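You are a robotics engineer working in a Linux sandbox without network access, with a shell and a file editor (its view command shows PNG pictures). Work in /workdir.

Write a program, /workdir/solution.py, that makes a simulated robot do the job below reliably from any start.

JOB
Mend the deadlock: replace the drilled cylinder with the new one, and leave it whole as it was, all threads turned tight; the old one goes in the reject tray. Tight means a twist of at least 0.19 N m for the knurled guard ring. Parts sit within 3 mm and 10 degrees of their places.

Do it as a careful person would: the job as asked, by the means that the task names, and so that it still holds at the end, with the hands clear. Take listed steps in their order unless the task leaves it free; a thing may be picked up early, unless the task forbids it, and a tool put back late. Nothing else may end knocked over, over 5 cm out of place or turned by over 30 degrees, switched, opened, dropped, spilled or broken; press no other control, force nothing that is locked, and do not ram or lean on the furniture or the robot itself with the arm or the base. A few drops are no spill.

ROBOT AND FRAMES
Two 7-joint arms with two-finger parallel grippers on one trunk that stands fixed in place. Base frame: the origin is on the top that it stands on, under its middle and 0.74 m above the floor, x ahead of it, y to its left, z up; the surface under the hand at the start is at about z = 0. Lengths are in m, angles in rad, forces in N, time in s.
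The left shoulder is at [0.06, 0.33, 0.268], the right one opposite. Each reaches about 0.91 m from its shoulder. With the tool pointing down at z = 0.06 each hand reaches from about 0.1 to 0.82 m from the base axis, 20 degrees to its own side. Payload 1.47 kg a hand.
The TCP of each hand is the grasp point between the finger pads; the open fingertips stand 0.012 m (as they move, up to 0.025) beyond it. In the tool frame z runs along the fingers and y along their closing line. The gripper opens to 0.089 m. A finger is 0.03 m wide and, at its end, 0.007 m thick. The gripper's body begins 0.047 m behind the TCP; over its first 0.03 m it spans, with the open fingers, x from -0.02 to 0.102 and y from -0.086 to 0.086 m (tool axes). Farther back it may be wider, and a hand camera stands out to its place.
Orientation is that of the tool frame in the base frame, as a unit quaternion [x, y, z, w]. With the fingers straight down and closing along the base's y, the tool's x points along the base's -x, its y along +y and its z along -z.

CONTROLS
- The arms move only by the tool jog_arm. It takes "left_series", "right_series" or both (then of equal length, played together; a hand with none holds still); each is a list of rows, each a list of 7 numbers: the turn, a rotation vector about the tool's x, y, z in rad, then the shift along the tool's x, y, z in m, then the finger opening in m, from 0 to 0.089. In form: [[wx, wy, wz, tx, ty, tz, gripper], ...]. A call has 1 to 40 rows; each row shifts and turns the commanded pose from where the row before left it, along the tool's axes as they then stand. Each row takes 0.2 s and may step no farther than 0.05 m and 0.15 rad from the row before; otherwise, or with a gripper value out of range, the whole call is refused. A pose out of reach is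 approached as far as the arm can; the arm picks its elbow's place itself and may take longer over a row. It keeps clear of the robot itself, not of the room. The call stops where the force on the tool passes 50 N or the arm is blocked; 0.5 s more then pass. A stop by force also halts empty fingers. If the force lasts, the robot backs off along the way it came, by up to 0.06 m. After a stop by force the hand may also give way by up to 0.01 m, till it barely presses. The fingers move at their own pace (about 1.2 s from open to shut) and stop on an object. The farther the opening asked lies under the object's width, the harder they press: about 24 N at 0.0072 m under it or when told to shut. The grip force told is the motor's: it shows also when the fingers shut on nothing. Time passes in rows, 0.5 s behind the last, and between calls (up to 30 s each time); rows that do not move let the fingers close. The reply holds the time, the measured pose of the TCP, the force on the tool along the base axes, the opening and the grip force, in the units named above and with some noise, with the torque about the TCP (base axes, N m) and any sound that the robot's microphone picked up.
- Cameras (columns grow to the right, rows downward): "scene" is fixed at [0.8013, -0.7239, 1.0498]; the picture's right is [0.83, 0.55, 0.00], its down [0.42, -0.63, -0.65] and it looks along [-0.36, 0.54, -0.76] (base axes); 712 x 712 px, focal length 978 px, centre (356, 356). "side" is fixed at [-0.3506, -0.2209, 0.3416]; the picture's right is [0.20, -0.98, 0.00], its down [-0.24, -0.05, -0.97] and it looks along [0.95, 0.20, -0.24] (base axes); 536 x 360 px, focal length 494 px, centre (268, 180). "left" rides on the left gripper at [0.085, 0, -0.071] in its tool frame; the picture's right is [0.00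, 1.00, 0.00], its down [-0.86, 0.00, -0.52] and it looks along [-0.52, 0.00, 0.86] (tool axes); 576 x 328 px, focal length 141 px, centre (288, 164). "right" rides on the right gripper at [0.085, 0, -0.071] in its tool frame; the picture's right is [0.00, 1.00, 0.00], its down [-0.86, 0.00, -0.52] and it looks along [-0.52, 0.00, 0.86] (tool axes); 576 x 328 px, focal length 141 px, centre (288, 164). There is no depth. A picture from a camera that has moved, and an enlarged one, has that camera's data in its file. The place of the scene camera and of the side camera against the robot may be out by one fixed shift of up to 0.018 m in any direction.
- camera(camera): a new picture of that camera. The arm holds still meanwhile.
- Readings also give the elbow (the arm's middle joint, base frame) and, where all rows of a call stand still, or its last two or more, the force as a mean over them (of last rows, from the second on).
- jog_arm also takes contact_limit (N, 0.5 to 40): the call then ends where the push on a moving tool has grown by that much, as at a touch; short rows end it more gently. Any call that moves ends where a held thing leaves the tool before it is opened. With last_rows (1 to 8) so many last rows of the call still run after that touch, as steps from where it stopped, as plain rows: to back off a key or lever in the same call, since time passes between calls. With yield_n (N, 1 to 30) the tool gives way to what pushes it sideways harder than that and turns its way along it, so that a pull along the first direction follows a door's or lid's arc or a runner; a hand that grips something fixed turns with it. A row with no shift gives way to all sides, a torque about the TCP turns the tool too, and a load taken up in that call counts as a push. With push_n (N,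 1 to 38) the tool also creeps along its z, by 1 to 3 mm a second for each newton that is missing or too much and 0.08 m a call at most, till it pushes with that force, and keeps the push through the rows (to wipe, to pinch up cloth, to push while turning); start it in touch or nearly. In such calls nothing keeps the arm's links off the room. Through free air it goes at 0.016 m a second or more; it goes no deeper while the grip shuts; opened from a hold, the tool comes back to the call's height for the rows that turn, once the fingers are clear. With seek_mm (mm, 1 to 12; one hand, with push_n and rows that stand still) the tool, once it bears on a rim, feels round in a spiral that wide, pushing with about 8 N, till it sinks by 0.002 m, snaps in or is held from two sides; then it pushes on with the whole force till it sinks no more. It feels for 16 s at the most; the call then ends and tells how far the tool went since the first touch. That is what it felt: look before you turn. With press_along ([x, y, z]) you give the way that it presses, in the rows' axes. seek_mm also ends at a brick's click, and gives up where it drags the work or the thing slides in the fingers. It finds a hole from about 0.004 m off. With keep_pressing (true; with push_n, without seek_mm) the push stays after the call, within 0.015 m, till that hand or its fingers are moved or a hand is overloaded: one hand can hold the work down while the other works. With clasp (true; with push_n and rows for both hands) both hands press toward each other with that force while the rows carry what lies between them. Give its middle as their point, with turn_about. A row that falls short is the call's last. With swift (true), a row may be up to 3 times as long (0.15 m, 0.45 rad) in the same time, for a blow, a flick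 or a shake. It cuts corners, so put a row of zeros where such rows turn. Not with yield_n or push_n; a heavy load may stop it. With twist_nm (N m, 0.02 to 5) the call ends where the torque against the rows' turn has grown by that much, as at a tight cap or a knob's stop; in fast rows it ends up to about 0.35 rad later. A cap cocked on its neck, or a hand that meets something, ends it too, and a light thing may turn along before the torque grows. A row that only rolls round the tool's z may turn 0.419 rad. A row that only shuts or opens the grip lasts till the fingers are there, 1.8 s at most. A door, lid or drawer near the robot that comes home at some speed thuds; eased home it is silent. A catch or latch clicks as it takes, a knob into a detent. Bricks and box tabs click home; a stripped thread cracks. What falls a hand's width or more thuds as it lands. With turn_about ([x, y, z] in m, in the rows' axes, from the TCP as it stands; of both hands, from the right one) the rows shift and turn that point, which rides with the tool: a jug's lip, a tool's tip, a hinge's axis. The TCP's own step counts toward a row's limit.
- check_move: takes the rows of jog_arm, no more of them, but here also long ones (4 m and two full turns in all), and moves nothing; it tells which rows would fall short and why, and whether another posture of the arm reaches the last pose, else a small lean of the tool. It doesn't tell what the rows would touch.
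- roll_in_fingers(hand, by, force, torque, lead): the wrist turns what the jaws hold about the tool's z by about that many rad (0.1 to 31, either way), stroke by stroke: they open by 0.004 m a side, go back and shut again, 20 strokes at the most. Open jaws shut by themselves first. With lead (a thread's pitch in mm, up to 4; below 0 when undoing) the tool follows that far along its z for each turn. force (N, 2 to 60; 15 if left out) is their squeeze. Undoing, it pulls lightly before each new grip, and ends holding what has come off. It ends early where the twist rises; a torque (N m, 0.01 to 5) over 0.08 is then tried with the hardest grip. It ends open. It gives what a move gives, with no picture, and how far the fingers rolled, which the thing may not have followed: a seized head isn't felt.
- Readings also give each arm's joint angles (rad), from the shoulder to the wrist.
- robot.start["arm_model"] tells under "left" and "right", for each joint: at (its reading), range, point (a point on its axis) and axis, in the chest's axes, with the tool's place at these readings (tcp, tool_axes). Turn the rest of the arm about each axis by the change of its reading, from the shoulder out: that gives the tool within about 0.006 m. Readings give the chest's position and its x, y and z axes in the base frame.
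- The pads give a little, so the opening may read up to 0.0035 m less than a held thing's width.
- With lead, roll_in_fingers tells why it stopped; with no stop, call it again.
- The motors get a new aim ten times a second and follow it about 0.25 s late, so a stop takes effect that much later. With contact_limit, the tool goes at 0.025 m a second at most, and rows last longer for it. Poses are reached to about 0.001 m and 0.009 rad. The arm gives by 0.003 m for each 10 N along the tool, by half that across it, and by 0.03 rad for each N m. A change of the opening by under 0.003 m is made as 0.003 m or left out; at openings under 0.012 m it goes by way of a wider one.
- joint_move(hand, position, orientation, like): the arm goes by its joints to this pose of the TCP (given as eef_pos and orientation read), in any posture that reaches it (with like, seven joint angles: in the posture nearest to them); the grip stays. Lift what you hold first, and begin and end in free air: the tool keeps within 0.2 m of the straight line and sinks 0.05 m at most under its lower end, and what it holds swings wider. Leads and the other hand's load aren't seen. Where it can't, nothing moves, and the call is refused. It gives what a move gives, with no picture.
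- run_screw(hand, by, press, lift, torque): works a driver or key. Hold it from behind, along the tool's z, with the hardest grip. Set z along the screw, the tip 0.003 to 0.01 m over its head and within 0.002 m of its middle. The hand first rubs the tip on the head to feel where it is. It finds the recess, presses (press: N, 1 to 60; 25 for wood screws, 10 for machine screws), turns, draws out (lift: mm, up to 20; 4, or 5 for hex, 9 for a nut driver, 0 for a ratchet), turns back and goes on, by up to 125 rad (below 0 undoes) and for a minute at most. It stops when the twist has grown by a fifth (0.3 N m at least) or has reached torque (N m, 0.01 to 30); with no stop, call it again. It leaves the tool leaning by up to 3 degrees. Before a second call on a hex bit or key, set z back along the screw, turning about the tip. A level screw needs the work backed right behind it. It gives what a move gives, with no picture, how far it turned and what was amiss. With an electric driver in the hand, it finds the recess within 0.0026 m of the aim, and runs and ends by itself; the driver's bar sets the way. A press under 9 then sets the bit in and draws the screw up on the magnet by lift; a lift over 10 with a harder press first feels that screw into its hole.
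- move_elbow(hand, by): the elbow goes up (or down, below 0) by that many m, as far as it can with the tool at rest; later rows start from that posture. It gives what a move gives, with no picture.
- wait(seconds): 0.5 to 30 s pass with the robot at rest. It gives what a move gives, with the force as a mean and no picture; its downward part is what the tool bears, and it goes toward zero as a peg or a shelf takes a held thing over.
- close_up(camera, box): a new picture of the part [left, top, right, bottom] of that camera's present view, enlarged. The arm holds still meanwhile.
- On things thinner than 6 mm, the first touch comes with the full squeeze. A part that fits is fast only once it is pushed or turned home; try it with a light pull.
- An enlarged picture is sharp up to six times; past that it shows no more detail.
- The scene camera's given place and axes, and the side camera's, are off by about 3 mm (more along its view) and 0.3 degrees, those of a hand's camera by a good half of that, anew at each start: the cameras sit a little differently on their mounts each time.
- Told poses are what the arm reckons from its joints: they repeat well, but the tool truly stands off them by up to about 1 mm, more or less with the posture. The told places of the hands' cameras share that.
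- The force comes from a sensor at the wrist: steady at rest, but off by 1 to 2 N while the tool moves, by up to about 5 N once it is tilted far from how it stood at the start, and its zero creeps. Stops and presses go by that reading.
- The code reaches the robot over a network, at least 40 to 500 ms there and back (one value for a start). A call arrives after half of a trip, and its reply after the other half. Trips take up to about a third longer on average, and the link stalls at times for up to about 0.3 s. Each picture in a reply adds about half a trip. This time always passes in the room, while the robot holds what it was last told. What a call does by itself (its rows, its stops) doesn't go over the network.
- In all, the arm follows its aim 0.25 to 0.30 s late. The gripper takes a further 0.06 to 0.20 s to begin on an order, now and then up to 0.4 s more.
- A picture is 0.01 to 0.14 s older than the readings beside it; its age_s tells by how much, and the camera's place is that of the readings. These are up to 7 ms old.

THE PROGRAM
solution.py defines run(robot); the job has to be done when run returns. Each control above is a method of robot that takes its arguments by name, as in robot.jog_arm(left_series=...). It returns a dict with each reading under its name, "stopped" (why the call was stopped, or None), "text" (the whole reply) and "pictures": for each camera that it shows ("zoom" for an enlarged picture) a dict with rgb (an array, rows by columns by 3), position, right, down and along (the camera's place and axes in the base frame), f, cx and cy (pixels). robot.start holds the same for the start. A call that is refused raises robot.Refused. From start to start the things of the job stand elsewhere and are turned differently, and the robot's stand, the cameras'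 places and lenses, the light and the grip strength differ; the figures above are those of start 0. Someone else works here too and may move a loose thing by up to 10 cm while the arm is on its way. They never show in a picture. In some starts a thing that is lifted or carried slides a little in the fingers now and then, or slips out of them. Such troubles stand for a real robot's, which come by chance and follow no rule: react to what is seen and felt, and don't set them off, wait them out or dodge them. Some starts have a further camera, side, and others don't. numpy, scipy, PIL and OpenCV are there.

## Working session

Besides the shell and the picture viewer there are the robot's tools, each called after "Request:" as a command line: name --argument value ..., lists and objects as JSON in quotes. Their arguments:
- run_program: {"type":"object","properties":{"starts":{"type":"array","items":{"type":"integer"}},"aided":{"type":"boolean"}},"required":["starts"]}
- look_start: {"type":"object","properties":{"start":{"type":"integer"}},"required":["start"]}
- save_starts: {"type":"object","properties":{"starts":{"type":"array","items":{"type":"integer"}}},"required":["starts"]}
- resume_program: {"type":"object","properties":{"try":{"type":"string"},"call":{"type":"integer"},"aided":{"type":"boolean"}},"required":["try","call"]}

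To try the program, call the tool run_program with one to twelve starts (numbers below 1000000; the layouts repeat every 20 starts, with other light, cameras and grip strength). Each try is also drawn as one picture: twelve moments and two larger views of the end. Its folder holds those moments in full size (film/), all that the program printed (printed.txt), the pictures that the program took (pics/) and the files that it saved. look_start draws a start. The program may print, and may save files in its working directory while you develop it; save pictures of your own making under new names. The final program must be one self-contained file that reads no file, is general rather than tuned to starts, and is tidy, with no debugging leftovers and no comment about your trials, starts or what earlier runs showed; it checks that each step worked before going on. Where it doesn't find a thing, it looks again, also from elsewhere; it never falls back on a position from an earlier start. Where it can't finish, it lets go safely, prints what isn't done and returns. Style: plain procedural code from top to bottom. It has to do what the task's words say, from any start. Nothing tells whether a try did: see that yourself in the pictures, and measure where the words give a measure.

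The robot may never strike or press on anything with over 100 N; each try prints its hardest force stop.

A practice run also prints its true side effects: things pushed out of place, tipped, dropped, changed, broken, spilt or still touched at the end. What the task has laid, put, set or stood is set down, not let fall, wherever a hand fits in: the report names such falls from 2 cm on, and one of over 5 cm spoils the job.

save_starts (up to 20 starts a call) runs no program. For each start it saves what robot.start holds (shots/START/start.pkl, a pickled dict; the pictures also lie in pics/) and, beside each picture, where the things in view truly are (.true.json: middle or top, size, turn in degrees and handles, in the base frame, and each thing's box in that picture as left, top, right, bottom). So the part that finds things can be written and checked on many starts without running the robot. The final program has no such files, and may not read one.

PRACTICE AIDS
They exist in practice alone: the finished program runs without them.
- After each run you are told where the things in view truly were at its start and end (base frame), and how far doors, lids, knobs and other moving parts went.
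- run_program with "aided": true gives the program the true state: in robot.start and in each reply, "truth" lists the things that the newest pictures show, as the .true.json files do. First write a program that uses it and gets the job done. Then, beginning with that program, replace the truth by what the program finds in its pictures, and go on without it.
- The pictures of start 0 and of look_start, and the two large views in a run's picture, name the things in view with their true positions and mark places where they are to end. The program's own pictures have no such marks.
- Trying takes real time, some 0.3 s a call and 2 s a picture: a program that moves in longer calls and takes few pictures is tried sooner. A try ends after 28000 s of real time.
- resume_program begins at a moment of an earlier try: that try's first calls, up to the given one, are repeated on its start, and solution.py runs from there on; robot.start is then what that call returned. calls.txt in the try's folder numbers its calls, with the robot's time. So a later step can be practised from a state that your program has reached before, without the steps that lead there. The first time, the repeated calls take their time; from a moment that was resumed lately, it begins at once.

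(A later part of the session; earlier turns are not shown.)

Request:
run_program --starts '[20,21,22,23,25,26,28,30,31,32,34,37]' --aided true

```text
start 20: the program ran to its end; ended at 188 s after 106 calls; force stops 0; side effects: none; picture: runs/012_start20/film.png
truly, at the start (base frame, m): new cylinder middle [0.477, -0.18, 0.02], turned -101.0 degrees; knurled guard ring middle [0.45, -0.05, 0.059], turned 0.0 degrees; drilled cylinder middle [0.45, -0.052, 0.05], turned 0.0 degrees; door scrap top [0.25, -0.055, 0.004], turned 0.0 degrees; leaflet middle [0.536, 0.221, 0.133], turned -20.0 degrees; reject tray middle [0.25, -0.055, 0.015], turned 0.0 degrees
truly, at the end (base frame, m): new cylinder middle [0.477, -0.18, 0.02], turned -101.0 degrees; hardened steel collar middle [0.451, -0.051, 0.061], turned 1.0 degrees; knurled guard ring middle [0.575, -0.208, 0.015], turned -165.0 degrees; drilled cylinder middle [0.45, -0.052, 0.05], turned 0.0 degrees; door scrap top [0.25, -0.055, 0.004], turned 0.0 degrees; leaflet middle [0.536, 0.221, 0.133], turned -20.0 degrees; reject tray middle [0.25, -0.055, 0.015], turned 0.0 degrees
09.2   25.9] wrist 0.70 lean 0.00
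 166.3  jog r 1  [ 556.3 -208.2  122.7] F [0.3, 0.2, 0.1] Tz 0.0 w 0.0887 0.0 q7 -3.067 
the arm fell short (out of reach); trying again
 167.3  jog r 1  [ 556.3 -208.3  122.9] F [0.2, 0.2, 0.1] Tz 0.0 w 0.0887 0.1 q7 -3.067 
 168.2  jog r 1  [ 555.8 -207.4  124.8] F [0.0, 0.1, -0.2] Tz -0.01 w 0.0887 0.0 q7 -3.061 
 168.2    plan_grip [ 574.9 -209.2   25.9] wrist 0.70 lean 0.00
 169.3  jog r 1  [ 555.7 -207.4  124.7] F [0.0, 0.2, -0.2] Tz 0.0 w 0.0887 0.2 q7 -3.061 
the arm fell short (out of reach); trying again
 170.3  jog r 1  [ 555.7 -207.4  124.7] F [0.1, 0.1, -0.2] Tz -0.01 w 0.0887 0.0 q7 -3.061 
 170.3    plan_grip [ 574.9 -209.2   25.9] wrist 0.70 lean 0.00
 171.5  jog r 1  [ 556.5 -208.3  123.7] F [0.2, 0.3, -0.1] Tz -0.01 w 0.0887 0.1 q7 -3.063 
the arm fell short (out of reach); trying again
 172.4  jog r 1  [ 556.4 -208.2  123.8] F [0.2, 0.3, -0.1] Tz -0.01 w 0.0887 0.1 q7 -3.063 
 173.4  jog r 1  [ 556.4 -208.1  125. ] F [0.2, 0.3, -0.1] Tz -0.01 w 0.0887 0.1 q7 -3.065 
 173.4    plan_grip [ 574.9 -209.2   25.9] wrist 0.70 lean 0.00
 174.5  jog r 1  [ 556.7 -208.1  122.9] F [-0.2, 0.2, 0.3] Tz -0.01 w 0.0887 0.0 q7 -3.054 
the arm fell short (out of reach); trying again
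 175.4  jog r 1  [ 556.8 -207.9  122.9] F [-0.2, 0.2, 0.3] Tz -0.01 w 0.0887 0.0 q7 -3.054 
 176.5  jog r 1  [ 556.9 -207.6  125. ] F [0.1, 0.2, 0.1] Tz -0.01 w 0.0887 0.0 q7 -3.06 
 176.5    plan_grip [ 574.9 -209.2   25.9] wrist 0.70 lean 0.00
 177.6  jog r 1  [ 556.9 -207.6  125. ] F [0.1, 0.1, 0.1] Tz -0.01 w 0.0887 0.1 q7 -3.06 
the arm fell short (out of reach); trying again
 178.6  jog r 1  [ 556.9 -207.6  125. ] F [0.1, 0.1, 0.1] Tz -0.01 w 0.0887 0.0 q7 -3.06 
 178.6 FAILED the guard ring could not be brought to the lock ([0.575, -0.208, 0.015], -165.0, 0)
 179.6  jog r 1  [ 556.9 -207.6  125. ] F [0.1, 0.1, 0.1] Tz -0.01 w 0.0887 0.1 q7 -3.06 
the arm fell short (out of reach); trying again
 181.7  jog r 1  [ 554.6 -207.5  143.6] F [0.1, 0.4, -0.1] Tz -0.01 w 0.0887 0.0 q7 -3.061 
 182.7  jog r 1  [ 554.6 -207.5  143.6] F [0.2, 0.3, -0.2] Tz -0.01 w 0.0887 0.0 q7 -3.061 
the arm fell short (out of reach); trying again
 184.9  jog r 1  [ 551.9 -207.2  162. ] F [0.1, 0.2, 0.2] Tz -0.01 w 0.0887 0.1 q7 -3.06 
 185.9  jog r 1  [ 551.9 -207.2  162. ] F [0.1, 0.2, 0.2] Tz -0.01 w 0.0887 0.1 q7 -3.06 
the arm fell short (out of reach); trying again
 187.8  jog r 1  [ 551.3 -206.4  171. ] F [0.1, 0.3, -0.1] Tz -0.01 w 0.0887 0.1 q7 -3.065

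start 21: the program ran to its end; ended at 564 s after 235 calls; force stops 0; side effects: door scrap is still touched; picture: runs/012_start21/film.png
truly, at the start (base frame, m): new cylinder middle [0.362, -0.376, 0.02], turned 28.0 degrees; knurled guard ring middle [0.283, -0.212, 0.059], turned -45.0 degrees; drilled cylinder middle [0.282, -0.213, 0.05], turned -45.0 degrees; door scrap top [0.138, -0.074, 0.004], turned -45.0 degrees; leaflet middle [0.544, -0.127, 0.133], turned -57.0 degrees; reject tray middle [0.138, -0.074, 0.015], turned -45.0 degrees
truly, at the end (base frame, m): new cylinder middle [0.407, -0.336, 0.02], turned -80.0 degrees; knurled guard ring middle [0.283, -0.212, 0.059], turned -45.0 degrees; drilled cylinder middle [0.282, -0.213, 0.05], turned -45.0 degrees; door scrap top [0.119, -0.054, 0.004], turned -56.0 degrees; leaflet middle [0.544, -0.127, 0.133], turned -57.0 degrees
r 20 {'contact_limit': 3} [ 402.1 -346.9   32.1] F [-0.8, 0.0, -0.4] Tz -0.06 w 0.0288 24.9 q7 -0.979 stopped in row 20 (right hand): the force on the tool changed by as much as was asked
 532.2  jog r 1  [ 402.1 -346.9   32.1] F [-0.9, 0.2, -0.3] Tz -0.09 w 0.0432 0.0 q7 -0.979 
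 534.1    plan_grip [ 412.9 -329.8   50. ] wrist 1.00 lean 0.00
 536.6   fit glance new cylinder s=0.62 [ 409.2 -335.4   19.9] dir 0.0 tilt 0.0 ERR [-0.4  0.2 -0.1] yaw -22.0 tilt 0 n=489 0.2s
 536.6    colour new cylinder 0.33 True
 536.6   fit keyway_turn keyway s=0.67 [ 409.2 -335.    40. ] dir -20.8 tilt 90.0 ERR [-0.4  0.6 20. ] yaw -22.0 tilt 0 n=79 0.0s
 536.6 PICK new cylinder lock
 536.6    plan_grip [ 409.2 -335.4   50. ] wrist 1.00 lean 0.00
 539.3  jog r 1  [ 409.1 -336.   114.8] F [0.0, 0.4, -0.1] Tz 0.0 w 0.0436 0.1 q7 -0.241 
 542.9  jog r 13 {'contact_limit': 6} [ 409.4 -335.3   49.6] F [0.1, 0.2, 0.1] Tz 0.0 w 0.0436 0.0 q7 -0.173 
 544.8  jog r 1  [ 409.5 -335.5   49.7] F [0.6, 0.2, 0.2] Tz 0.0 w 0.0288 24.9 q7 -0.173 
 549.0   fit check_hold new cylinder s=0.64 [ 283.7 -212.5  109.5] dir -85.3 tilt 0.1 ERR [-0.3 -0.5 -0.5] yaw -46.0 tilt 0 n=132 0.2s
 549.0   fit check_hold new cylinder s=0.64 [ 283.7 -212.5  109.5] dir -85.3 tilt 0.1 ERR [-0.3 -0.5 -0.5] yaw -46.0 tilt 0 n=1188 0.2s
 549.0   fit keyway_turn keyway s=0.76 [ 283.6 -212.4  129.5] dir -44.7 tilt 90.0 ERR [-0.5 -0.4 19.5] yaw -46.0 tilt 0 n=79 0.0s
 549.0    check_hold news 0.7 hold [-0.4  0.2 30.2] tilt 0.1
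 549.0 READY new cylinder after 127 s ([0.283, -0.213, 0.11], -46.0, 0)
 549.0 SET_DOWN new cylinder bench
 549.0    plan_release [ 408.4 -336.6   50.2] wrist -0.00 lean 0.00
 553.2   fit check_hold new cylinder s=0.67 [ 408.3 -336.3   66.6] dir -0.7 tilt 0.2 ERR [-0.2 -0.6  0.6] yaw -80.0 tilt 0 n=132 0.1s
 553.2   fit check_hold new cylinder s=0.67 [ 408.1 -336.3   66.5] dir -0.8 tilt 0.4 ERR [-0.4 -0.6  0.5] yaw -80.0 tilt 0 n=1188 0.1s
 553.2   fit keyway_turn keyway s=0.82 [ 408.2 -336.2   86.6] dir -78.9 tilt 90.0 ERR [-0.3 -0.5 20.6] yaw -80.0 tilt 0 n=79 0.0s
 553.2    check_hold news 0.9 hold [-0.2 -0.  29.7] tilt 0.1
 557.3  jog r 11 {'contact_limit': 3} [ 409.  -335.7   50. ] F [0.3, 0.4, -1.7] Tz 0.01 w 0.0288 24.7 q7 0.689 stopped in row 11 (right hand): the force on the tool changed by as much as was asked
 558.8  jog r 1  [ 409.2 -335.8   50. ] F [0.3, 0.4, -0.1] Tz 0.01 w 0.0432 0.1 q7 0.689 
 562.1  jog r 1  [ 408.  -336.3  114.8] F [0.4, 0.7, 0.1] Tz 0.0 w 0.0632 0.0 q7 0.627

start 22: the program ran to its end; ended at 166 s after 93 calls; force stops 0; side effects: door guard is still touched; picture: runs/012_start22/film.png
truly, at the start (base frame, m): new cylinder middle [0.36, -0.333, 0.02], turned -19.0 degrees; knurled guard ring middle [0.283, -0.212, 0.059], turned -45.0 degrees; drilled cylinder middle [0.282, -0.213, 0.05], turned -45.0 degrees; door scrap top [0.138, -0.074, 0.004], turned -45.0 degrees; leaflet middle [0.453, -0.082, 0.133], turned -48.0 degrees; reject tray middle [0.138, -0.074, 0.015], turned -45.0 degrees
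truly, at the end (base frame, m): new cylinder middle [0.36, -0.333, 0.02], turned -19.0 degrees; hardened steel collar middle [0.282, -0.212, 0.061], turned -45.0 degrees; knurled guard ring middle [0.3, -0.131, 0.098], turned 172.0 degrees; drilled cylinder middle [0.282, -0.213, 0.05], turned -45.0 degrees; door scrap top [0.137, -0.075, 0.004], turned -45.0 degrees; leaflet middle [0.484, -0.074, 0.133], turned -53.0 degrees; reject tray middle [0.137, -0.075, 0.015], turned -45.0 degrees
42.4 -87.6  32.2] F [0.9, 0.1, -0.6] Tz -0.08 w 0.0699 0.0 q7 0.82 
 149.2  jog r 1  [142.4 -87.6  32.2] F [0.6, 0.2, -0.6] Tz -0.06 w 0.056 25.9 q7 0.82 
 150.6 SET_DOWN guard ring bench
 150.6    plan_release [ 471.1 -340.    28.2] wrist -0.19 lean -0.60
the arm fell short (out of reach); trying again
 153.1 SET_DOWN guard ring bench
 153.1    plan_release [ 471.1 -340.    28.2] wrist -0.19 lean -0.60
the arm fell short (out of reach); trying again
 153.9 SET_DOWN guard ring bench
 153.9    plan_release [ 471.1 -340.    28.2] wrist -0.19 lean -0.60
the arm fell short (out of reach); trying again
 154.8 SET_DOWN guard ring bench
 154.8    plan_release [ 471.1 -340.    28.2] wrist -0.19 lean -0.60
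the arm fell short (out of reach); trying again
 155.8 SET_DOWN guard ring bench
 155.8    plan_release [ 471.1 -340.    28.2] wrist -0.19 lean -0.60
the arm fell short (out of reach); trying again
 156.7 SET_DOWN guard ring bench
 156.7    plan_release [ 471.1 -340.    28.2] wrist -0.19 lean -0.60
the arm fell short (out of reach); trying again
 157.6 SET_DOWN guard ring bench
 157.6    plan_release [ 471.1 -340.    28.2] wrist -0.19 lean -0.60
the arm fell short (out of reach); trying again
 158.5 SET_DOWN guard ring bench
 158.5    plan_release [ 471.1 -340.    28.2] wrist -0.19 lean -0.60
the arm fell short (out of reach); trying again
 159.3 SET_DOWN guard ring bench
 159.3    plan_release [ 471.1 -340.    28.2] wrist -0.19 lean -0.60
the arm fell short (out of reach); trying again
 160.3 SET_DOWN guard ring bench
 160.3    plan_release [ 471.1 -340.    28.2] wrist -0.19 lean -0.60
the arm fell short (out of reach); trying again
 161.2 SET_DOWN guard ring bench
 161.2    plan_release [ 471.1 -340.    28.2] wrist -0.19 lean -0.60
the arm fell short (out of reach); trying again
 162.0 SET_DOWN guard ring bench
 162.0    plan_release [ 471.1 -340.    28.2] wrist -0.19 lean -0.60
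the arm fell short (out of reach); trying again
 162.9 FAILED the guard ring could not be brought to the lock ([0.3, -0.131, 0.098], 172.0, 0)
 162.9 SET_DOWN guard ring bench
 162.9    plan_release [ 471.1 -340.    28.2] wrist -0.19 lean -0.60
the arm fell short (out of reach); trying again
 163.8 SET_DOWN guard ring bench
 163.8    plan_release [ 471.1 -340.    28.2] wrist -0.19 lean -0.60
the arm fell short (out of reach); trying again
 164.7 SET_DOWN guard ring bench
 164.7    plan_release [ 471.1 -340.    28.2] wrist -0.19 lean -0.60
the arm fell short (out of reach); trying again

start 23: the program ran to its end; ended at 583 s after 289 calls; force stops 0; side effects: none; picture: runs/012_start23/film.png
truly, at the start (base frame, m): new cylinder middle [0.433, -0.316, 0.02], turned -38.0 degrees; knurled guard ring middle [0.283, -0.212, 0.059], turned -45.0 degrees; drilled cylinder middle [0.282, -0.213, 0.05], turned -45.0 degrees; door scrap top [0.138, -0.074, 0.004], turned -45.0 degrees; leaflet middle [0.491, -0.012, 0.133], turned -35.0 degrees; reject tray middle [0.138, -0.074, 0.015], turned -45.0 degrees
truly, at the end (base frame, m): new cylinder middle [0.123, -0.274, 0.014], turned 78.0 degrees; knurled guard ring middle [0.283, -0.212, 0.059], turned -45.0 degrees; drilled cylinder middle [0.282, -0.213, 0.05], turned -45.0 degrees; door scrap top [0.138, -0.074, 0.004], turned -45.0 degrees; leaflet middle [0.491, -0.012, 0.133], turned -35.0 degrees; reject tray middle [0.138, -0.074, 0.015], turned -45.0 degrees

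 504.7   fit glance new cylinder s=0.21 [ 128.5 -268.7   15.8] dir 0.0 tilt 0.0 ERR [5.5 5.3 1.8] yaw 78.0 tilt 90 n=489 0.1s
 504.7 LOOK_AROUND [ 125.  -269.    17.2] 0.14
 518.8   fit spot_part new cylinder s=0.49 [ 123.2 -271.3   14.4] dir 167.6 tilt 89.5 ERR [0.2 2.7 0.4] yaw 78.0 tilt 90 n=1674 2.0s
 518.8 LOOK_AROUND [ 123.2 -271.3   14.4] 0.04
 530.8   fit study new cylinder s=0.44 [ 123.5 -271.3   15. ] dir 167.5 tilt 89.7 ERR [0.5 2.7 1. ] yaw 78.0 tilt 90 n=982 2.6s
 530.8    colour new cylinder 0.47 True
 530.8   fit keyway_turn keyway s=0.18 [ 143.5 -276.7   14.9] dir -11.0 tilt 90.0 ERR [20.5 -2.7  0.9] yaw 78.0 tilt 90 n=79 0.0s
 530.8 PICK new cylinder lock
 530.8    plan_grip [ 141.5 -275.3   29.6] wrist 2.33 lean 0.90 BLOCKED
 530.8    plan_grip [ 129.2 -261.5   31.6] wrist 0.27 lean -0.60 BLOCKED
 539.0  jog r 17 {'contact_limit': 6} [ 128.9 -261.4  100.2] F [0.6, 0.0, 1.1] Tz -0.04 w 0.0629 0.0 q7 -0.25 
the arm fell short (out of reach); trying again
 540.3  jog r 1  [ 128.9 -261.4  100.2] F [0.7, 0.0, 1.2] Tz -0.05 w 0.0788 0.0 q7 -0.25 
 541.4    plan_grip [ 131.5 -253.6   41.3] wrist 0.33 lean -0.50
 543.0  jog r 1  [ 131.8 -253.2  115. ] F [0.3, -0.3, 0.8] Tz -0.02 w 0.0888 0.1 q7 -0.311 
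 543.0   fit glance new cylinder s=0.25 [ 128.1 -270.1   15.4] dir 0.0 tilt 0.0 ERR [5.1 3.9 1.4] yaw 78.0 tilt 90 n=489 0.2s
 543.0 LOOK_AROUND [ 123.5 -271.3   15. ] 0.14
 556.8   fit spot_part new cylinder s=0.49 [ 123.9 -270.1   17.1] dir 170.0 tilt 94.1 ERR [0.9 3.9 3.1] yaw 78.0 tilt 90 n=1476 3.4s
 556.8 LOOK_AROUND [ 123.9 -270.1   17.1] 0.04
 570.1   fit study new cylinder s=0.42 [ 123.8 -271.    15. ] dir 167.2 tilt 89.3 ERR [0.8 3.  1. ] yaw 78.0 tilt 90 n=982 2.2s
 570.1    colour new cylinder 0.47 True
 570.1   fit keyway_turn keyway s=0.13 [ 142.9 -275.6   14.8] dir -3.5 tilt 90.0 ERR [19.9 -1.6  0.8] yaw 78.0 tilt 90 n=79 0.0s
 570.1 PICK new cylinder lock
 570.1    plan_grip [ 141.7 -275.1   29.6] wrist 2.33 lean 0.90 BLOCKED
 570.1    plan_grip [ 129.5 -261.2   31.6] wrist 0.27 lean -0.60 BLOCKED
 577.9  jog r 17 {'contact_limit': 6} [ 129.3 -261.1   99.8] F [1.0, 0.2, 0.8] Tz -0.05 w 0.0629 0.1 q7 -0.271 
the arm fell short (out of reach); trying again
 579.2  jog r 1  [ 129.3 -261.1   99.8] F [0.9, 0.1, 0.9] Tz -0.04 w 0.0788 0.1 q7 -0.271 
 580.3 FAILED the new cylinder could not be brought to the lock ([0.123, -0.274, 0.014], 78.0, 90)
 581.6  jog r 1  [ 129.1 -261.3  125.3] F [0.7, -0.2, 0.8] Tz -0.05 w 0.0888 0.0 q7 -0.276

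start 25: the program ran to its end; ended at 406 s after 194 calls; force stops 0; side effects: none; picture: runs/012_start25/film.png
truly, at the start (base frame, m): new cylinder middle [0.37, -0.402, 0.02], turned 172.0 degrees; knurled guard ring middle [0.283, -0.283, 0.059], turned -45.0 degrees; drilled cylinder middle [0.282, -0.284, 0.05], turned -45.0 degrees; door scrap top [0.138, -0.145, 0.004], turned -45.0 degrees; leaflet middle [0.378, -0.073, 0.133], turned -36.0 degrees; reject tray middle [0.138, -0.145, 0.015], turned -45.0 degrees
truly, at the end (base frame, m): new cylinder middle [0.37, -0.402, 0.02], turned 172.0 degrees; hardened steel collar middle [0.282, -0.283, 0.061], turned -45.0 degrees; knurled guard ring middle [0.156, -0.399, 0.015], turned -30.0 degrees; drilled cylinder middle [0.282, -0.284, 0.05], turned -45.0 degrees; door scrap top [0.138, -0.145, 0.004], turned -45.0 degrees; reject tray middle [0.138, -0.145, 0.015], turned -45.0 degrees; leaflet middle [0.378, -0.073, 0.133], turned -36.0 degrees
 0.0, 0.3] Tz -0.02 w 0.0888 0.2 q7 2.787 
 377.6    plan_grip [ 203.7 -289.7   71.6] wrist -0.10 lean -0.30
the arm fell short (out of reach); trying again
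 379.8  jog r 1  [ 200.3 -285.6  132.5] F [0.1, 0.2, 0.2] Tz -0.03 w 0.0888 0.0 q7 2.787 
 379.8    plan_grip [ 203.7 -289.7   71.6] wrist -0.10 lean -0.30
the arm fell short (out of reach); trying again
 382.0  jog r 1  [ 200.3 -285.6  132.5] F [0.1, 0.1, 0.5] Tz -0.03 w 0.0888 0.0 q7 2.787 
 382.0    plan_grip [ 203.7 -289.7   71.6] wrist -0.10 lean -0.30
the arm fell short (out of reach); trying again
 384.1  jog r 1  [ 200.3 -285.6  132.5] F [0.0, 0.2, 0.2] Tz -0.02 w 0.0888 0.0 q7 2.787 
 384.1    plan_grip [ 203.7 -289.7   71.6] wrist -0.10 lean -0.30
the arm fell short (out of reach); trying again
 386.3  jog r 1  [ 200.3 -285.6  132.5] F [0.2, 0.2, 0.4] Tz -0.03 w 0.0888 0.0 q7 2.787 
 386.3    plan_grip [ 203.7 -289.7   71.6] wrist -0.10 lean -0.30
the arm fell short (out of reach); trying again
 388.5  jog r 1  [ 200.3 -285.6  132.5] F [0.0, 0.3, 0.3] Tz -0.03 w 0.0888 0.1 q7 2.787 
 388.5    plan_grip [ 203.7 -289.7   71.6] wrist -0.10 lean -0.30
the arm fell short (out of reach); trying again
 390.6  jog r 1  [ 200.3 -285.6  132.5] F [0.1, 0.3, 0.3] Tz -0.03 w 0.0888 0.0 q7 2.787 
 390.6    plan_grip [ 203.7 -289.7   71.6] wrist -0.10 lean -0.30
the arm fell short (out of reach); trying again
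 392.8  jog r 1  [ 200.3 -285.6  132.5] F [0.1, 0.2, 0.4] Tz -0.03 w 0.0888 0.0 q7 2.787 
 392.8    plan_grip [ 203.7 -289.7   71.6] wrist -0.10 lean -0.30
the arm fell short (out of reach); trying again
 395.0  jog r 1  [ 200.3 -285.6  132.5] F [0.1, 0.2, 0.1] Tz -0.03 w 0.0888 0.0 q7 2.787 
 395.0    plan_grip [ 203.7 -289.7   71.6] wrist -0.10 lean -0.30
the arm fell short (out of reach); trying again
 397.1  jog r 1  [ 200.3 -285.6  132.5] F [0.2, 0.3, 0.4] Tz -0.04 w 0.0888 0.1 q7 2.787 
 397.1    plan_grip [ 203.7 -289.7   71.6] wrist -0.10 lean -0.30
the arm fell short (out of reach); trying again
 399.2  jog r 1  [ 200.3 -285.6  132.5] F [0.1, 0.1, 0.3] Tz -0.03 w 0.0888 0.1 q7 2.787 
 399.2 FAILED the guard ring could not be brought to the lock ([0.156, -0.399, 0.015], -30.0, 180)
 400.2  jog r 1  [ 200.3 -285.6  132.5] F [0.0, 0.2, 0.1] Tz -0.03 w 0.0888 0.0 q7 2.787 
the arm fell short (out of reach); trying again
 402.7  jog r 1  [ 200.7 -284.9  170. ] F [0.1, 0.3, 0.2] Tz -0.03 w 0.0888 0.0 q7 2.782 
 403.7  jog r 1  [ 200.7 -284.8  170. ] F [0.3, 0.1, 0.1] Tz -0.04 w 0.0888 0.1 q7 2.782

start 26: the program ran to its end; ended at 520 s after 248 calls; force stops 0; side effects: none; picture: runs/012_start26/film.png
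truly, at the start (base frame, m): new cylinder middle [0.51, -0.386, 0.02], turned -8.0 degrees; knurled guard ring middle [0.354, -0.283, 0.059], turned -45.0 degrees; drilled cylinder middle [0.353, -0.284, 0.05], turned -45.0 degrees; door scrap top [0.209, -0.145, 0.004], turned -45.0 degrees; leaflet middle [0.504, -0.025, 0.133], turned -46.0 degrees; reject tray middle [0.209, -0.145, 0.015], turned -45.0 degrees
truly, at the end (base frame, m): new cylinder middle [0.477, -0.408, 0.02], turned -70.0 degrees; knurled guard ring middle [0.354, -0.283, 0.059], turned -45.0 degrees; drilled cylinder middle [0.353, -0.284, 0.05], turned -45.0 degrees; door scrap top [0.177, -0.12, 0.004], turned -38.0 degrees; leaflet middle [0.504, -0.025, 0.133], turned -46.0 degrees
t 13 n=1188 0.1s
 484.0    check_hold news 0.7 hold [ 0.1  0.6 17.2] tilt 67.3
 489.4  jog r 20 {'contact_limit': 3} [ 480.9 -421.4   32.5] F [0.7, -1.8, 0.7] Tz 0.17 w 0.0293 27.7 q7 -1.644 stopped in row 20 (right hand): the force on the tool changed by as much as was asked
 490.8  jog r 1  [ 481.  -421.6   32.7] F [0.7, -1.8, 2.6] Tz 0.17 w 0.0425 0.1 q7 -1.648 
 492.5    plan_grip [ 480.8 -407.4   50. ] wrist 1.80 lean 0.00
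 494.7   fit glance new cylinder s=0.74 [ 481.3 -413.7   19.9] dir 0.0 tilt 0.0 ERR [ 1.3  0.4 -0.1] yaw -139.0 tilt 0 n=489 0.2s
 494.7    colour new cylinder 0.35 True
 494.7   fit keyway_turn keyway s=0.76 [ 481.4 -413.6   40. ] dir -136.9 tilt 90.0 ERR [ 1.5  0.6 20. ] yaw -139.0 tilt 0 n=79 0.1s
 494.7 PICK new cylinder lock
 494.7    plan_grip [ 481.3 -413.7   50. ] wrist 1.00 lean 0.00
 500.8  jog r 13 {'contact_limit': 6} [ 481.1 -413.2   49.5] F [0.0, -0.6, 0.4] Tz 0.01 w 0.0432 0.1 q7 -0.297 
 502.3  jog r 1  [ 481.1 -413.2   49.6] F [-0.3, -0.5, 0.3] Tz 0.02 w 0.0293 27.5 q7 -0.297 
 506.8   fit check_hold new cylinder s=0.72 [ 354.9 -281.8  109.6] dir 128.6 tilt 0.2 ERR [0.8 0.2 0.6] yaw -48.0 tilt 0 n=132 0.2s
 506.8   fit check_hold new cylinder s=0.72 [ 355.  -281.8  109.6] dir 134.3 tilt 0.4 ERR [0.8 0.2 0.6] yaw -48.0 tilt 0 n=1188 0.2s
 506.8   fit keyway_turn keyway s=0.87 [ 355.  -281.8  129.6] dir -46.2 tilt 90.0 ERR [ 0.9  0.2 20.6] yaw -48.0 tilt 0 n=79 0.1s
 506.8    check_hold news 1.1 hold [-0.8  0.2 29.9] tilt -0.1
 506.8 READY new cylinder after 62 s ([0.353, -0.283, 0.109], -48.0, 0)
 506.8 SET_DOWN new cylinder bench
 506.8    plan_release [ 478.5 -406.3   49.9] wrist 2.20 lean -0.00
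 510.6   fit check_hold new cylinder s=0.68 [ 479.  -406.5   65.4] dir -60.3 tilt 0.4 ERR [0.6 1.  0.4] yaw -70.0 tilt 0 n=132 0.2s
 510.6   fit check_hold new cylinder s=0.70 [ 479.2 -406.9   65.1] dir 95.2 tilt 0.1 ERR [0.8 0.5 0.1] yaw -70.0 tilt 0 n=1188 0.2s
 510.6   fit keyway_turn keyway s=0.89 [ 479.  -406.5   85.4] dir -67.0 tilt 90.0 ERR [ 0.6  1.  20.4] yaw -70.0 tilt 0 n=79 0.1s
 510.6    check_hold news 1.5 hold [-0.1  0.5 29. ] tilt -0.1
 514.4  jog r 11 {'contact_limit': 3} [ 478.1 -406.    49.7] F [0.0, -0.5, -1.5] Tz 0.01 w 0.0293 28.5 q7 -1.381 stopped in row 11 (right hand): the force on the tool changed by as much as was asked
 515.5  jog r 1  [ 478.2 -406.    49.7] F [0.4, -0.7, 0.5] Tz 0.01 w 0.0425 0.1 q7 -1.381 
 518.4  jog r 1  [ 479.  -406.3  114.5] F [0.1, -0.4, 0.4] Tz 0.0 w 0.0624 0.1 q7 -1.44

start 28: the program ran to its end; ended at 132 s after 85 calls; force stops 0; side effects: none; picture: runs/012_start28/film.png
truly, at the start (base frame, m): new cylinder middle [0.432, -0.526, 0.02], turned -61.0 degrees; knurled guard ring middle [0.354, -0.283, 0.059], turned -45.0 degrees; drilled cylinder middle [0.353, -0.284, 0.05], turned -45.0 degrees; door scrap top [0.209, -0.145, 0.004], turned -45.0 degrees; leaflet middle [0.568, -0.174, 0.133], turned -62.0 degrees; reject tray middle [0.209, -0.145, 0.015], turned -45.0 degrees
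truly, at the end (base frame, m): new cylinder middle [0.254, -0.24, 0.014], turned 48.0 degrees; knurled guard ring middle [0.354, -0.283, 0.059], turned -45.0 degrees; drilled cylinder middle [0.353, -0.284, 0.05], turned -45.0 degrees; door scrap top [0.209, -0.145, 0.004], turned -45.0 degrees; reject tray middle [0.209, -0.145, 0.015], turned -45.0 degrees; leaflet middle [0.568, -0.174, 0.133], turned -62.0 degrees
 [ 243.7 -225.9   42.7] wrist -1.38 lean 0.60
the arm fell short (out of reach); trying again
 110.8  jog r 1  [ 252.  -233.1  121.6] F [-0.1, 0.1, 0.1] Tz -0.02 w 0.0888 0.1 q7 0.087 
 111.6  jog r 1  [ 251.4 -232.4  124.6] F [0.0, 0.2, 0.1] Tz -0.02 w 0.0888 0.1 q7 0.089 
 111.6    plan_grip [ 243.7 -225.9   42.7] wrist -1.38 lean 0.60
the arm fell short (out of reach); trying again
 113.6  jog r 1  [ 253.3 -232.2  125.3] F [-0.1, 0.3, 0.2] Tz -0.03 w 0.0888 0.0 q7 0.166 
 113.6    plan_grip [ 243.7 -225.9   42.7] wrist -1.38 lean 0.60
the arm fell short (out of reach); trying again
 115.4  jog r 1  [ 254.2 -231.6  126.2] F [0.0, 0.1, 0.1] Tz -0.01 w 0.0888 0.0 q7 0.201 
 115.4    plan_grip [ 243.7 -225.9   42.7] wrist -1.38 lean 0.60
the arm fell short (out of reach); trying again
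 117.2  jog r 1  [ 254.9 -231.2  126.6] F [-0.1, 0.0, 0.1] Tz -0.01 w 0.0888 0.2 q7 0.229 
 117.2    plan_grip [ 243.7 -225.9   42.7] wrist -1.38 lean 0.60
the arm fell short (out of reach); trying again
 119.0  jog r 1  [ 256.4 -231.1  127.3] F [-0.1, 0.3, 0.2] Tz -0.03 w 0.0888 0.0 q7 0.262 
 119.0    plan_grip [ 243.7 -225.9   42.7] wrist -1.38 lean 0.60
the arm fell short (out of reach); trying again
 120.7  jog r 1  [ 256.4 -230.9  127.4] F [-0.1, 0.1, 0.1] Tz -0.02 w 0.0888 0.1 q7 0.291 
 120.7    plan_grip [ 243.7 -225.9   42.7] wrist -1.38 lean 0.60
the arm fell short (out of reach); trying again
 122.5  jog r 1  [ 257.7 -230.5  128.4] F [-0.3, 0.1, 0.2] Tz -0.03 w 0.0888 0.0 q7 0.321 
 122.5    plan_grip [ 243.7 -225.9   42.7] wrist -1.38 lean 0.60
the arm fell short (out of reach); trying again
 124.3  jog r 1  [ 257.8 -229.9  128.3] F [-0.1, 0.1, 0.1] Tz -0.02 w 0.0888 0.2 q7 0.356 
 124.3    plan_grip [ 243.7 -225.9   42.7] wrist -1.38 lean 0.60
the arm fell short (out of reach); trying again
 126.0  jog r 1  [ 259.2 -229.8  129.9] F [-0.2, 0.1, -0.1] Tz -0.02 w 0.0888 0.0 q7 0.4 
 126.0    plan_grip [ 243.7 -225.9   42.7] wrist -1.38 lean 0.60
the arm fell short (out of reach); trying again
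 127.8  jog r 1  [ 259.6 -229.3  129.9] F [-0.2, 0.2, 0.1] Tz -0.03 w 0.0888 0.0 q7 0.431 
 127.8    plan_grip [ 243.7 -225.9   42.7] wrist -1.38 lean 0.60
the arm fell short (out of reach); trying again
 129.5  jog r 1  [ 260.3 -229.   129.9] F [-0.1, 0.3, 0.1] Tz -0.02 w 0.0888 0.2 q7 0.48 
 129.5 FAILED the new cylinder could not be brought to the lock ([0.254, -0.24, 0.014], 48.0, 90)
 130.3  jog r 1  [ 260.3 -228.9  129.9] F [-0.1, 0.3, 0.1] Tz -0.02 w 0.0888 0.1 q7 0.48

start 30: the program ran to its end; ended at 203 s after 114 calls; force stops 0; side effects: none; picture: runs/012_start30/film.png
truly, at the start (base frame, m): new cylinder middle [0.17, 0.066, 0.02], turned 87.0 degrees; knurled guard ring middle [0.25, 0.2, 0.059], turned -90.0 degrees; drilled cylinder middle [0.249, 0.2, 0.05], turned -90.0 degrees; door scrap top [0.245, 0.4, 0.004], turned -90.0 degrees; leaflet middle [0.539, 0.217, 0.133], turned -82.0 degrees; reject tray middle [0.245, 0.4, 0.015], turned -90.0 degrees
truly, at the end (base frame, m): new cylinder middle [0.25, -0.001, 0.014], turned 164.0 degrees; knurled guard ring middle [0.25, 0.2, 0.059], turned -90.0 degrees; drilled cylinder middle [0.249, 0.2, 0.05], turned -90.0 degrees; door scrap top [0.245, 0.4, 0.004], turned -90.0 degrees; leaflet middle [0.539, 0.217, 0.133], turned -82.0 degrees; reject tray middle [0.245, 0.4, 0.015], turned -90.0 degrees
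7 1.025 
 176.3 LOOK_AROUND [251.8  -0.8  17.5] 0.04
the arm fell short (out of reach); trying again
 179.1  jog l 1  [253.3   8.3 123.6] F [-0.5, -0.6, -0.5] Tz 0.01 w 0.0889 0.0 q7 1.456 
 180.0  jog l 1  [253.2   9.3 125.4] F [-0.6, -1.0, -0.3] Tz 0.0 w 0.0889 0.1 q7 1.452 
 180.0 LOOK_AROUND [251.8  -0.8  17.5] 0.04
the arm fell short (out of reach); trying again
 181.8  jog l 1  [252.3   9.  125.6] F [-0.4, -0.7, -0.6] Tz 0.0 w 0.0889 0.0 q7 1.45 
 181.8 LOOK_AROUND [251.8  -0.8  17.5] 0.04
the arm fell short (out of reach); trying again
 183.6  jog l 1  [252.1  10.2 125.5] F [-0.2, -0.5, -0.5] Tz 0.0 w 0.0889 0.0 q7 1.447 
 183.6 LOOK_AROUND [251.8  -0.8  17.5] 0.04
the arm fell short (out of reach); trying again
 185.5  jog l 1  [252.1  11.3 126.4] F [-0.3, -0.5, -0.5] Tz 0.0 w 0.0889 0.1 q7 1.442 
 185.5 LOOK_AROUND [251.8  -0.8  17.5] 0.04
the arm fell short (out of reach); trying again
 187.3  jog l 1  [252.1  11.2 126.4] F [-0.4, -0.8, -0.5] Tz 0.0 w 0.0889 0.1 q7 1.44 
 187.3 LOOK_AROUND [251.8  -0.8  17.5] 0.04
the arm fell short (out of reach); trying again
 189.1  jog l 1  [250.8  12.  126.4] F [-0.3, -0.8, -0.7] Tz -0.02 w 0.0889 0.0 q7 1.438 
 189.1 LOOK_AROUND [251.8  -0.8  17.5] 0.04
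the arm fell short (out of reach); trying again
 190.9  jog l 1  [250.6  12.9 126.3] F [-0.2, -0.9, -0.6] Tz -0.02 w 0.0889 0.0 q7 1.433 
 190.9 LOOK_AROUND [251.8  -0.8  17.5] 0.04
the arm fell short (out of reach); trying again
 192.8  jog l 1  [250.8  12.9 127.3] F [-0.2, -0.7, -0.8] Tz 0.0 w 0.0889 0.0 q7 1.433 
 192.8 LOOK_AROUND [251.8  -0.8  17.5] 0.04
the arm fell short (out of reach); trying again
 194.5  jog l 1  [250.7  14.  127.3] F [-0.3, -0.7, -0.8] Tz -0.01 w 0.0889 0.1 q7 1.428 
 194.5 FAILED the new cylinder could not be brought to the lock ([0.25, -0.001, 0.014], 164.0, 90)
 195.4  jog l 1  [250.7  14.  127.2] F [-0.3, -0.8, -0.7] Tz -0.01 w 0.0889 0.0 q7 1.428 
the arm fell short (out of reach); trying again
 197.8  jog l 1  [250.8  13.9 197.8] F [-0.2, -1.0, -0.7] Tz -0.03 w 0.0889 0.0 q7 1.45 
 198.7  jog l 1  [250.8  13.9 197.9] F [-0.2, -0.9, -0.7] Tz -0.02 w 0.0889 0.1 q7 1.45 
the arm fell short (out of reach); trying again
 200.5  jog l 1  [250.8  13.9 197.9] F [-0.3, -1.0, -0.6] Tz -0.02 w 0.0889 0.1 q7 1.45 
 201.4  jog l 1  [250.8  13.9 197.9] F [-0.2, -0.9, -0.7] Tz -0.02 w 0.0889 0.0 q7 1.45 
the arm fell short (out of reach); trying again
 203.2  jog l 1  [250.8  13.9 197.9] F [-0.2, -0.9, -0.6] Tz -0.02 w 0.0889 0.1 q7 1.45

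start 31: the program ran to its end; ended at 230 s after 114 calls; force stops 0; side effects: door guard is still touched; picture: runs/012_start31/film.png
truly, at the start (base frame, m): new cylinder middle [0.162, -0.041, 0.02], turned 106.0 degrees; knurled guard ring middle [0.25, 0.15, 0.059], turned -90.0 degrees; drilled cylinder middle [0.249, 0.15, 0.05], turned -90.0 degrees; door scrap top [0.245, 0.35, 0.004], turned -90.0 degrees; leaflet middle [0.476, 0.24, 0.133], turned -92.0 degrees; reject tray middle [0.245, 0.35, 0.015], turned -90.0 degrees
truly, at the end (base frame, m): new cylinder middle [0.158, -0.055, 0.02], turned 120.0 degrees; knurled guard ring middle [0.291, -0.032, 0.08], turned -140.0 degrees; drilled cylinder middle [0.249, 0.15, 0.05], turned -90.0 degrees; door scrap top [0.245, 0.35, 0.004], turned -90.0 degrees; leaflet middle [0.476, 0.24, 0.133], turned -92.0 degrees; reject tray middle [0.245, 0.35, 0.015], turned -90.0 degrees
.5 -25.4  29.3] dir -93.8 tilt 89.4 ERR [ 0.5 -0.4  1.3] yaw 176.0 tilt 90 n=1963 2.7s
 200.9 PICK guard ring lock
 200.9    plan_grip [271.2 -31.1  39.8] wrist -0.59 lean -0.50
 210.7  jog l 15 {'contact_limit': 6} [271.6 -30.8  39. ] F [0.4, 0.6, 0.0] Tz 0.0 w 0.0698 0.0 q7 2.133 
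 212.1  jog l 1  [271.5 -30.8  39.1] F [0.1, 0.6, -0.1] Tz 0.01 w 0.0547 27.4 q7 2.133 
 213.4 SET_DOWN guard ring bench
 213.4    plan_release [293.2 -30.5  24.4] wrist 1.62 lean 0.95
the arm fell short (out of reach); trying again
 217.0 SET_DOWN guard ring bench
 217.0    plan_release [293.2 -30.5  24.4] wrist 1.62 lean 0.95
the arm fell short (out of reach); trying again
 217.9 SET_DOWN guard ring bench
 217.9    plan_release [293.2 -30.5  24.4] wrist 1.62 lean 0.95
the arm fell short (out of reach); trying again
 218.9 SET_DOWN guard ring bench
 218.9    plan_release [293.2 -30.5  24.4] wrist 1.62 lean 0.95
the arm fell short (out of reach); trying again
 219.9 SET_DOWN guard ring bench
 219.9    plan_release [293.2 -30.5  24.4] wrist 1.62 lean 0.95
the arm fell short (out of reach); trying again
 220.9 SET_DOWN guard ring bench
 220.9    plan_release [293.2 -30.5  24.4] wrist 1.62 lean 0.95
the arm fell short (out of reach); trying again
 221.8 SET_DOWN guard ring bench
 221.8    plan_release [293.2 -30.5  24.4] wrist 1.62 lean 0.95
the arm fell short (out of reach); trying again
 222.8 SET_DOWN guard ring bench
 222.8    plan_release [293.2 -30.5  24.4] wrist 1.62 lean 0.95
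the arm fell short (out of reach); trying again
 223.8 SET_DOWN guard ring bench
 223.8    plan_release [293.2 -30.5  24.4] wrist 1.62 lean 0.95
the arm fell short (out of reach); trying again
 224.8 SET_DOWN guard ring bench
 224.8    plan_release [293.2 -30.5  24.4] wrist 1.62 lean 0.95
the arm fell short (out of reach); trying again
 225.7 SET_DOWN guard ring bench
 225.7    plan_release [293.2 -30.5  24.4] wrist 1.62 lean 0.95
the arm fell short (out of reach); trying again
 226.7 FAILED the guard ring could not be brought to the lock ([0.291, -0.032, 0.08], -140.0, 37)
 226.7 SET_DOWN guard ring bench
 226.7    plan_release [293.2 -30.5  24.4] wrist 1.62 lean 0.95
the arm fell short (out of reach); trying again
 227.6 SET_DOWN guard ring bench
 227.6    plan_release [293.2 -30.5  24.4] wrist 1.62 lean 0.95
the arm fell short (out of reach); trying again
 228.6 SET_DOWN guard ring bench
 228.6    plan_release [293.2 -30.5  24.4] wrist 1.62 lean 0.95
the arm fell short (out of reach); trying again

start 32: the program ran to its end; ended at 476 s after 219 calls; force stops 0; side effects: none; picture: runs/012_start32/film.png
truly, at the start (base frame, m): new cylinder middle [0.12, 0.077, 0.02], turned 102.0 degrees; knurled guard ring middle [0.25, 0.25, 0.059], turned -90.0 degrees; drilled cylinder middle [0.248, 0.25, 0.05], turned -90.0 degrees; door scrap top [0.245, 0.45, 0.004], turned -90.0 degrees; leaflet middle [0.5, 0.298, 0.133], turned -70.0 degrees; reject tray middle [0.245, 0.45, 0.015], turned -90.0 degrees
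truly, at the end (base frame, m): new cylinder middle [0.12, 0.077, 0.02], turned 102.0 degrees; hardened steel collar middle [0.307, -0.365, 0.02], turned -72.0 degrees; knurled guard ring middle [0.226, 0.076, 0.015], turned -126.0 degrees; drilled cylinder middle [0.249, 0.25, 0.05], turned -90.0 degrees; door scrap top [0.245, 0.45, 0.004], turned -90.0 degrees; leaflet middle [0.5, 0.298, 0.133], turned -70.0 degrees; reject tray middle [0.245, 0.45, 0.015], turned -90.0 degrees
.3  53.7] 0.04
 379.3   fit study collar s=0.37 [200.1 180.2  54.2] dir 180.0 tilt 58.1 ERR [-97.9 517.2  34.2] yaw -72.0 tilt 90 n=982 2.6s
 379.3 PICK collar lock
 379.3    plan_grip [201.9 180.2  71.5] wrist -2.33 lean 0.10
 391.7  jog l 9 {'contact_limit': 6} [202.  180.6  70.3] F [0.1, 0.1, 0.5] Tz -0.01 w 0.0536 0.0 q7 -1.473 
 393.1  jog l 1  [202.1 180.7  70.4] F [0.3, -0.1, 0.6] Tz 0.0 w 0.0248 0.1 q7 -1.473 
the fingers did not find the collar; trying again
 394.4  jog l 1  [202.1 180.6  70.3] F [0.3, -0.1, 0.5] Tz 0.0 w 0.0408 0.0 q7 -1.473 
 395.6 LOOK_AROUND [200.1 180.2  54.2] 0.04
 405.4   fit study collar s=0.38 [200.5 180.4  54.2] dir 180.0 tilt 58.1 ERR [-97.5 517.4  34.2] yaw -72.0 tilt 90 n=982 2.5s
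 405.4 PICK collar lock
 405.4    plan_grip [202.2 180.4  71.5] wrist -2.33 lean 0.10
 417.6  jog l 9 {'contact_limit': 6} [202.4 181.2  71.4] F [0.3, -0.1, 0.6] Tz 0.0 w 0.054 0.1 q7 -1.478 
 419.1  jog l 1  [202.4 181.2  71.5] F [0.1, -0.1, 0.9] Tz 0.01 w 0.0248 0.1 q7 -1.478 
the fingers did not find the collar; trying again
 420.4  jog l 1  [202.4 181.2  71.4] F [0.0, 0.0, 0.4] Tz 0.01 w 0.0408 0.0 q7 -1.478 
 421.6 LOOK_AROUND [200.5 180.4  54.2] 0.04
 431.0   fit study collar s=0.38 [200.1 180.3  53.9] dir 180.0 tilt 58.1 ERR [-97.9 517.3  33.9] yaw -72.0 tilt 90 n=982 2.1s
 431.0 PICK collar lock
 431.0    plan_grip [201.9 180.3  71.5] wrist -2.33 lean 0.10
 442.9  jog l 9 {'contact_limit': 6} [201.1 180.7  71. ] F [0.3, 0.0, 0.9] Tz 0.01 w 0.0536 0.1 q7 -1.459 
 444.3  jog l 1  [201.2 180.7  71.1] F [0.4, 0.0, 0.6] Tz 0.0 w 0.0248 0.0 q7 -1.459 
the fingers did not find the collar; trying again
 445.6  jog l 1  [201.1 180.8  71. ] F [0.4, 0.0, 0.8] Tz 0.01 w 0.0408 0.0 q7 -1.459 
 446.9 LOOK_AROUND [200.1 180.3  53.9] 0.04
 456.6   fit study collar s=0.38 [200.5 180.2  54.1] dir 180.0 tilt 58.1 ERR [-97.5 517.2  34.1] yaw -72.0 tilt 90 n=982 2.6s
 456.6 PICK collar lock
 456.6    plan_grip [202.3 180.2  71.5] wrist -2.33 lean 0.10
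 469.0  jog l 9 {'contact_limit': 6} [202.1 180.5  71.2] F [0.6, 0.2, 0.8] Tz -0.01 w 0.054 0.0 q7 -1.466 
 470.4  jog l 1  [202.3 180.5  71.3] F [0.5, 0.1, 1.1] Tz -0.01 w 0.0248 0.1 q7 -1.466 
the fingers did not find the collar; trying again
 471.7  jog l 1  [202.3 180.5  71.2] F [0.2, 0.1, 0.8] Tz -0.01 w 0.0408 0.0 q7 -1.466 
 473.0 FAILED the collar could not be brought to the lock ([0.298, -0.337, 0.02], -72.0, 90)
 474.2  jog l 1  [201.8 180.1 125.5] F [0.4, 0.2, 0.7] Tz 0.0 w 0.0608 0.1 q7 -1.428

start 34: the program ran to its end; ended at 123 s after 75 calls; force stops 0; side effects: none; picture: runs/012_start34/film.png
truly, at the start (base frame, m): new cylinder middle [0.225, -0.046, 0.02], turned -5.0 degrees; knurled guard ring middle [0.2, 0.15, 0.059], turned -90.0 degrees; drilled cylinder middle [0.198, 0.15, 0.05], turned -90.0 degrees; door scrap top [0.195, 0.35, 0.004], turned -90.0 degrees; door viewer box middle [0.655, -0.4, 0.04], turned -83.0 degrees; leaflet middle [0.506, 0.253, 0.133], turned -72.0 degrees; reject tray middle [0.195, 0.35, 0.015], turned -90.0 degrees; door chain box middle [0.655, 0.71, 0.035], turned -97.0 degrees
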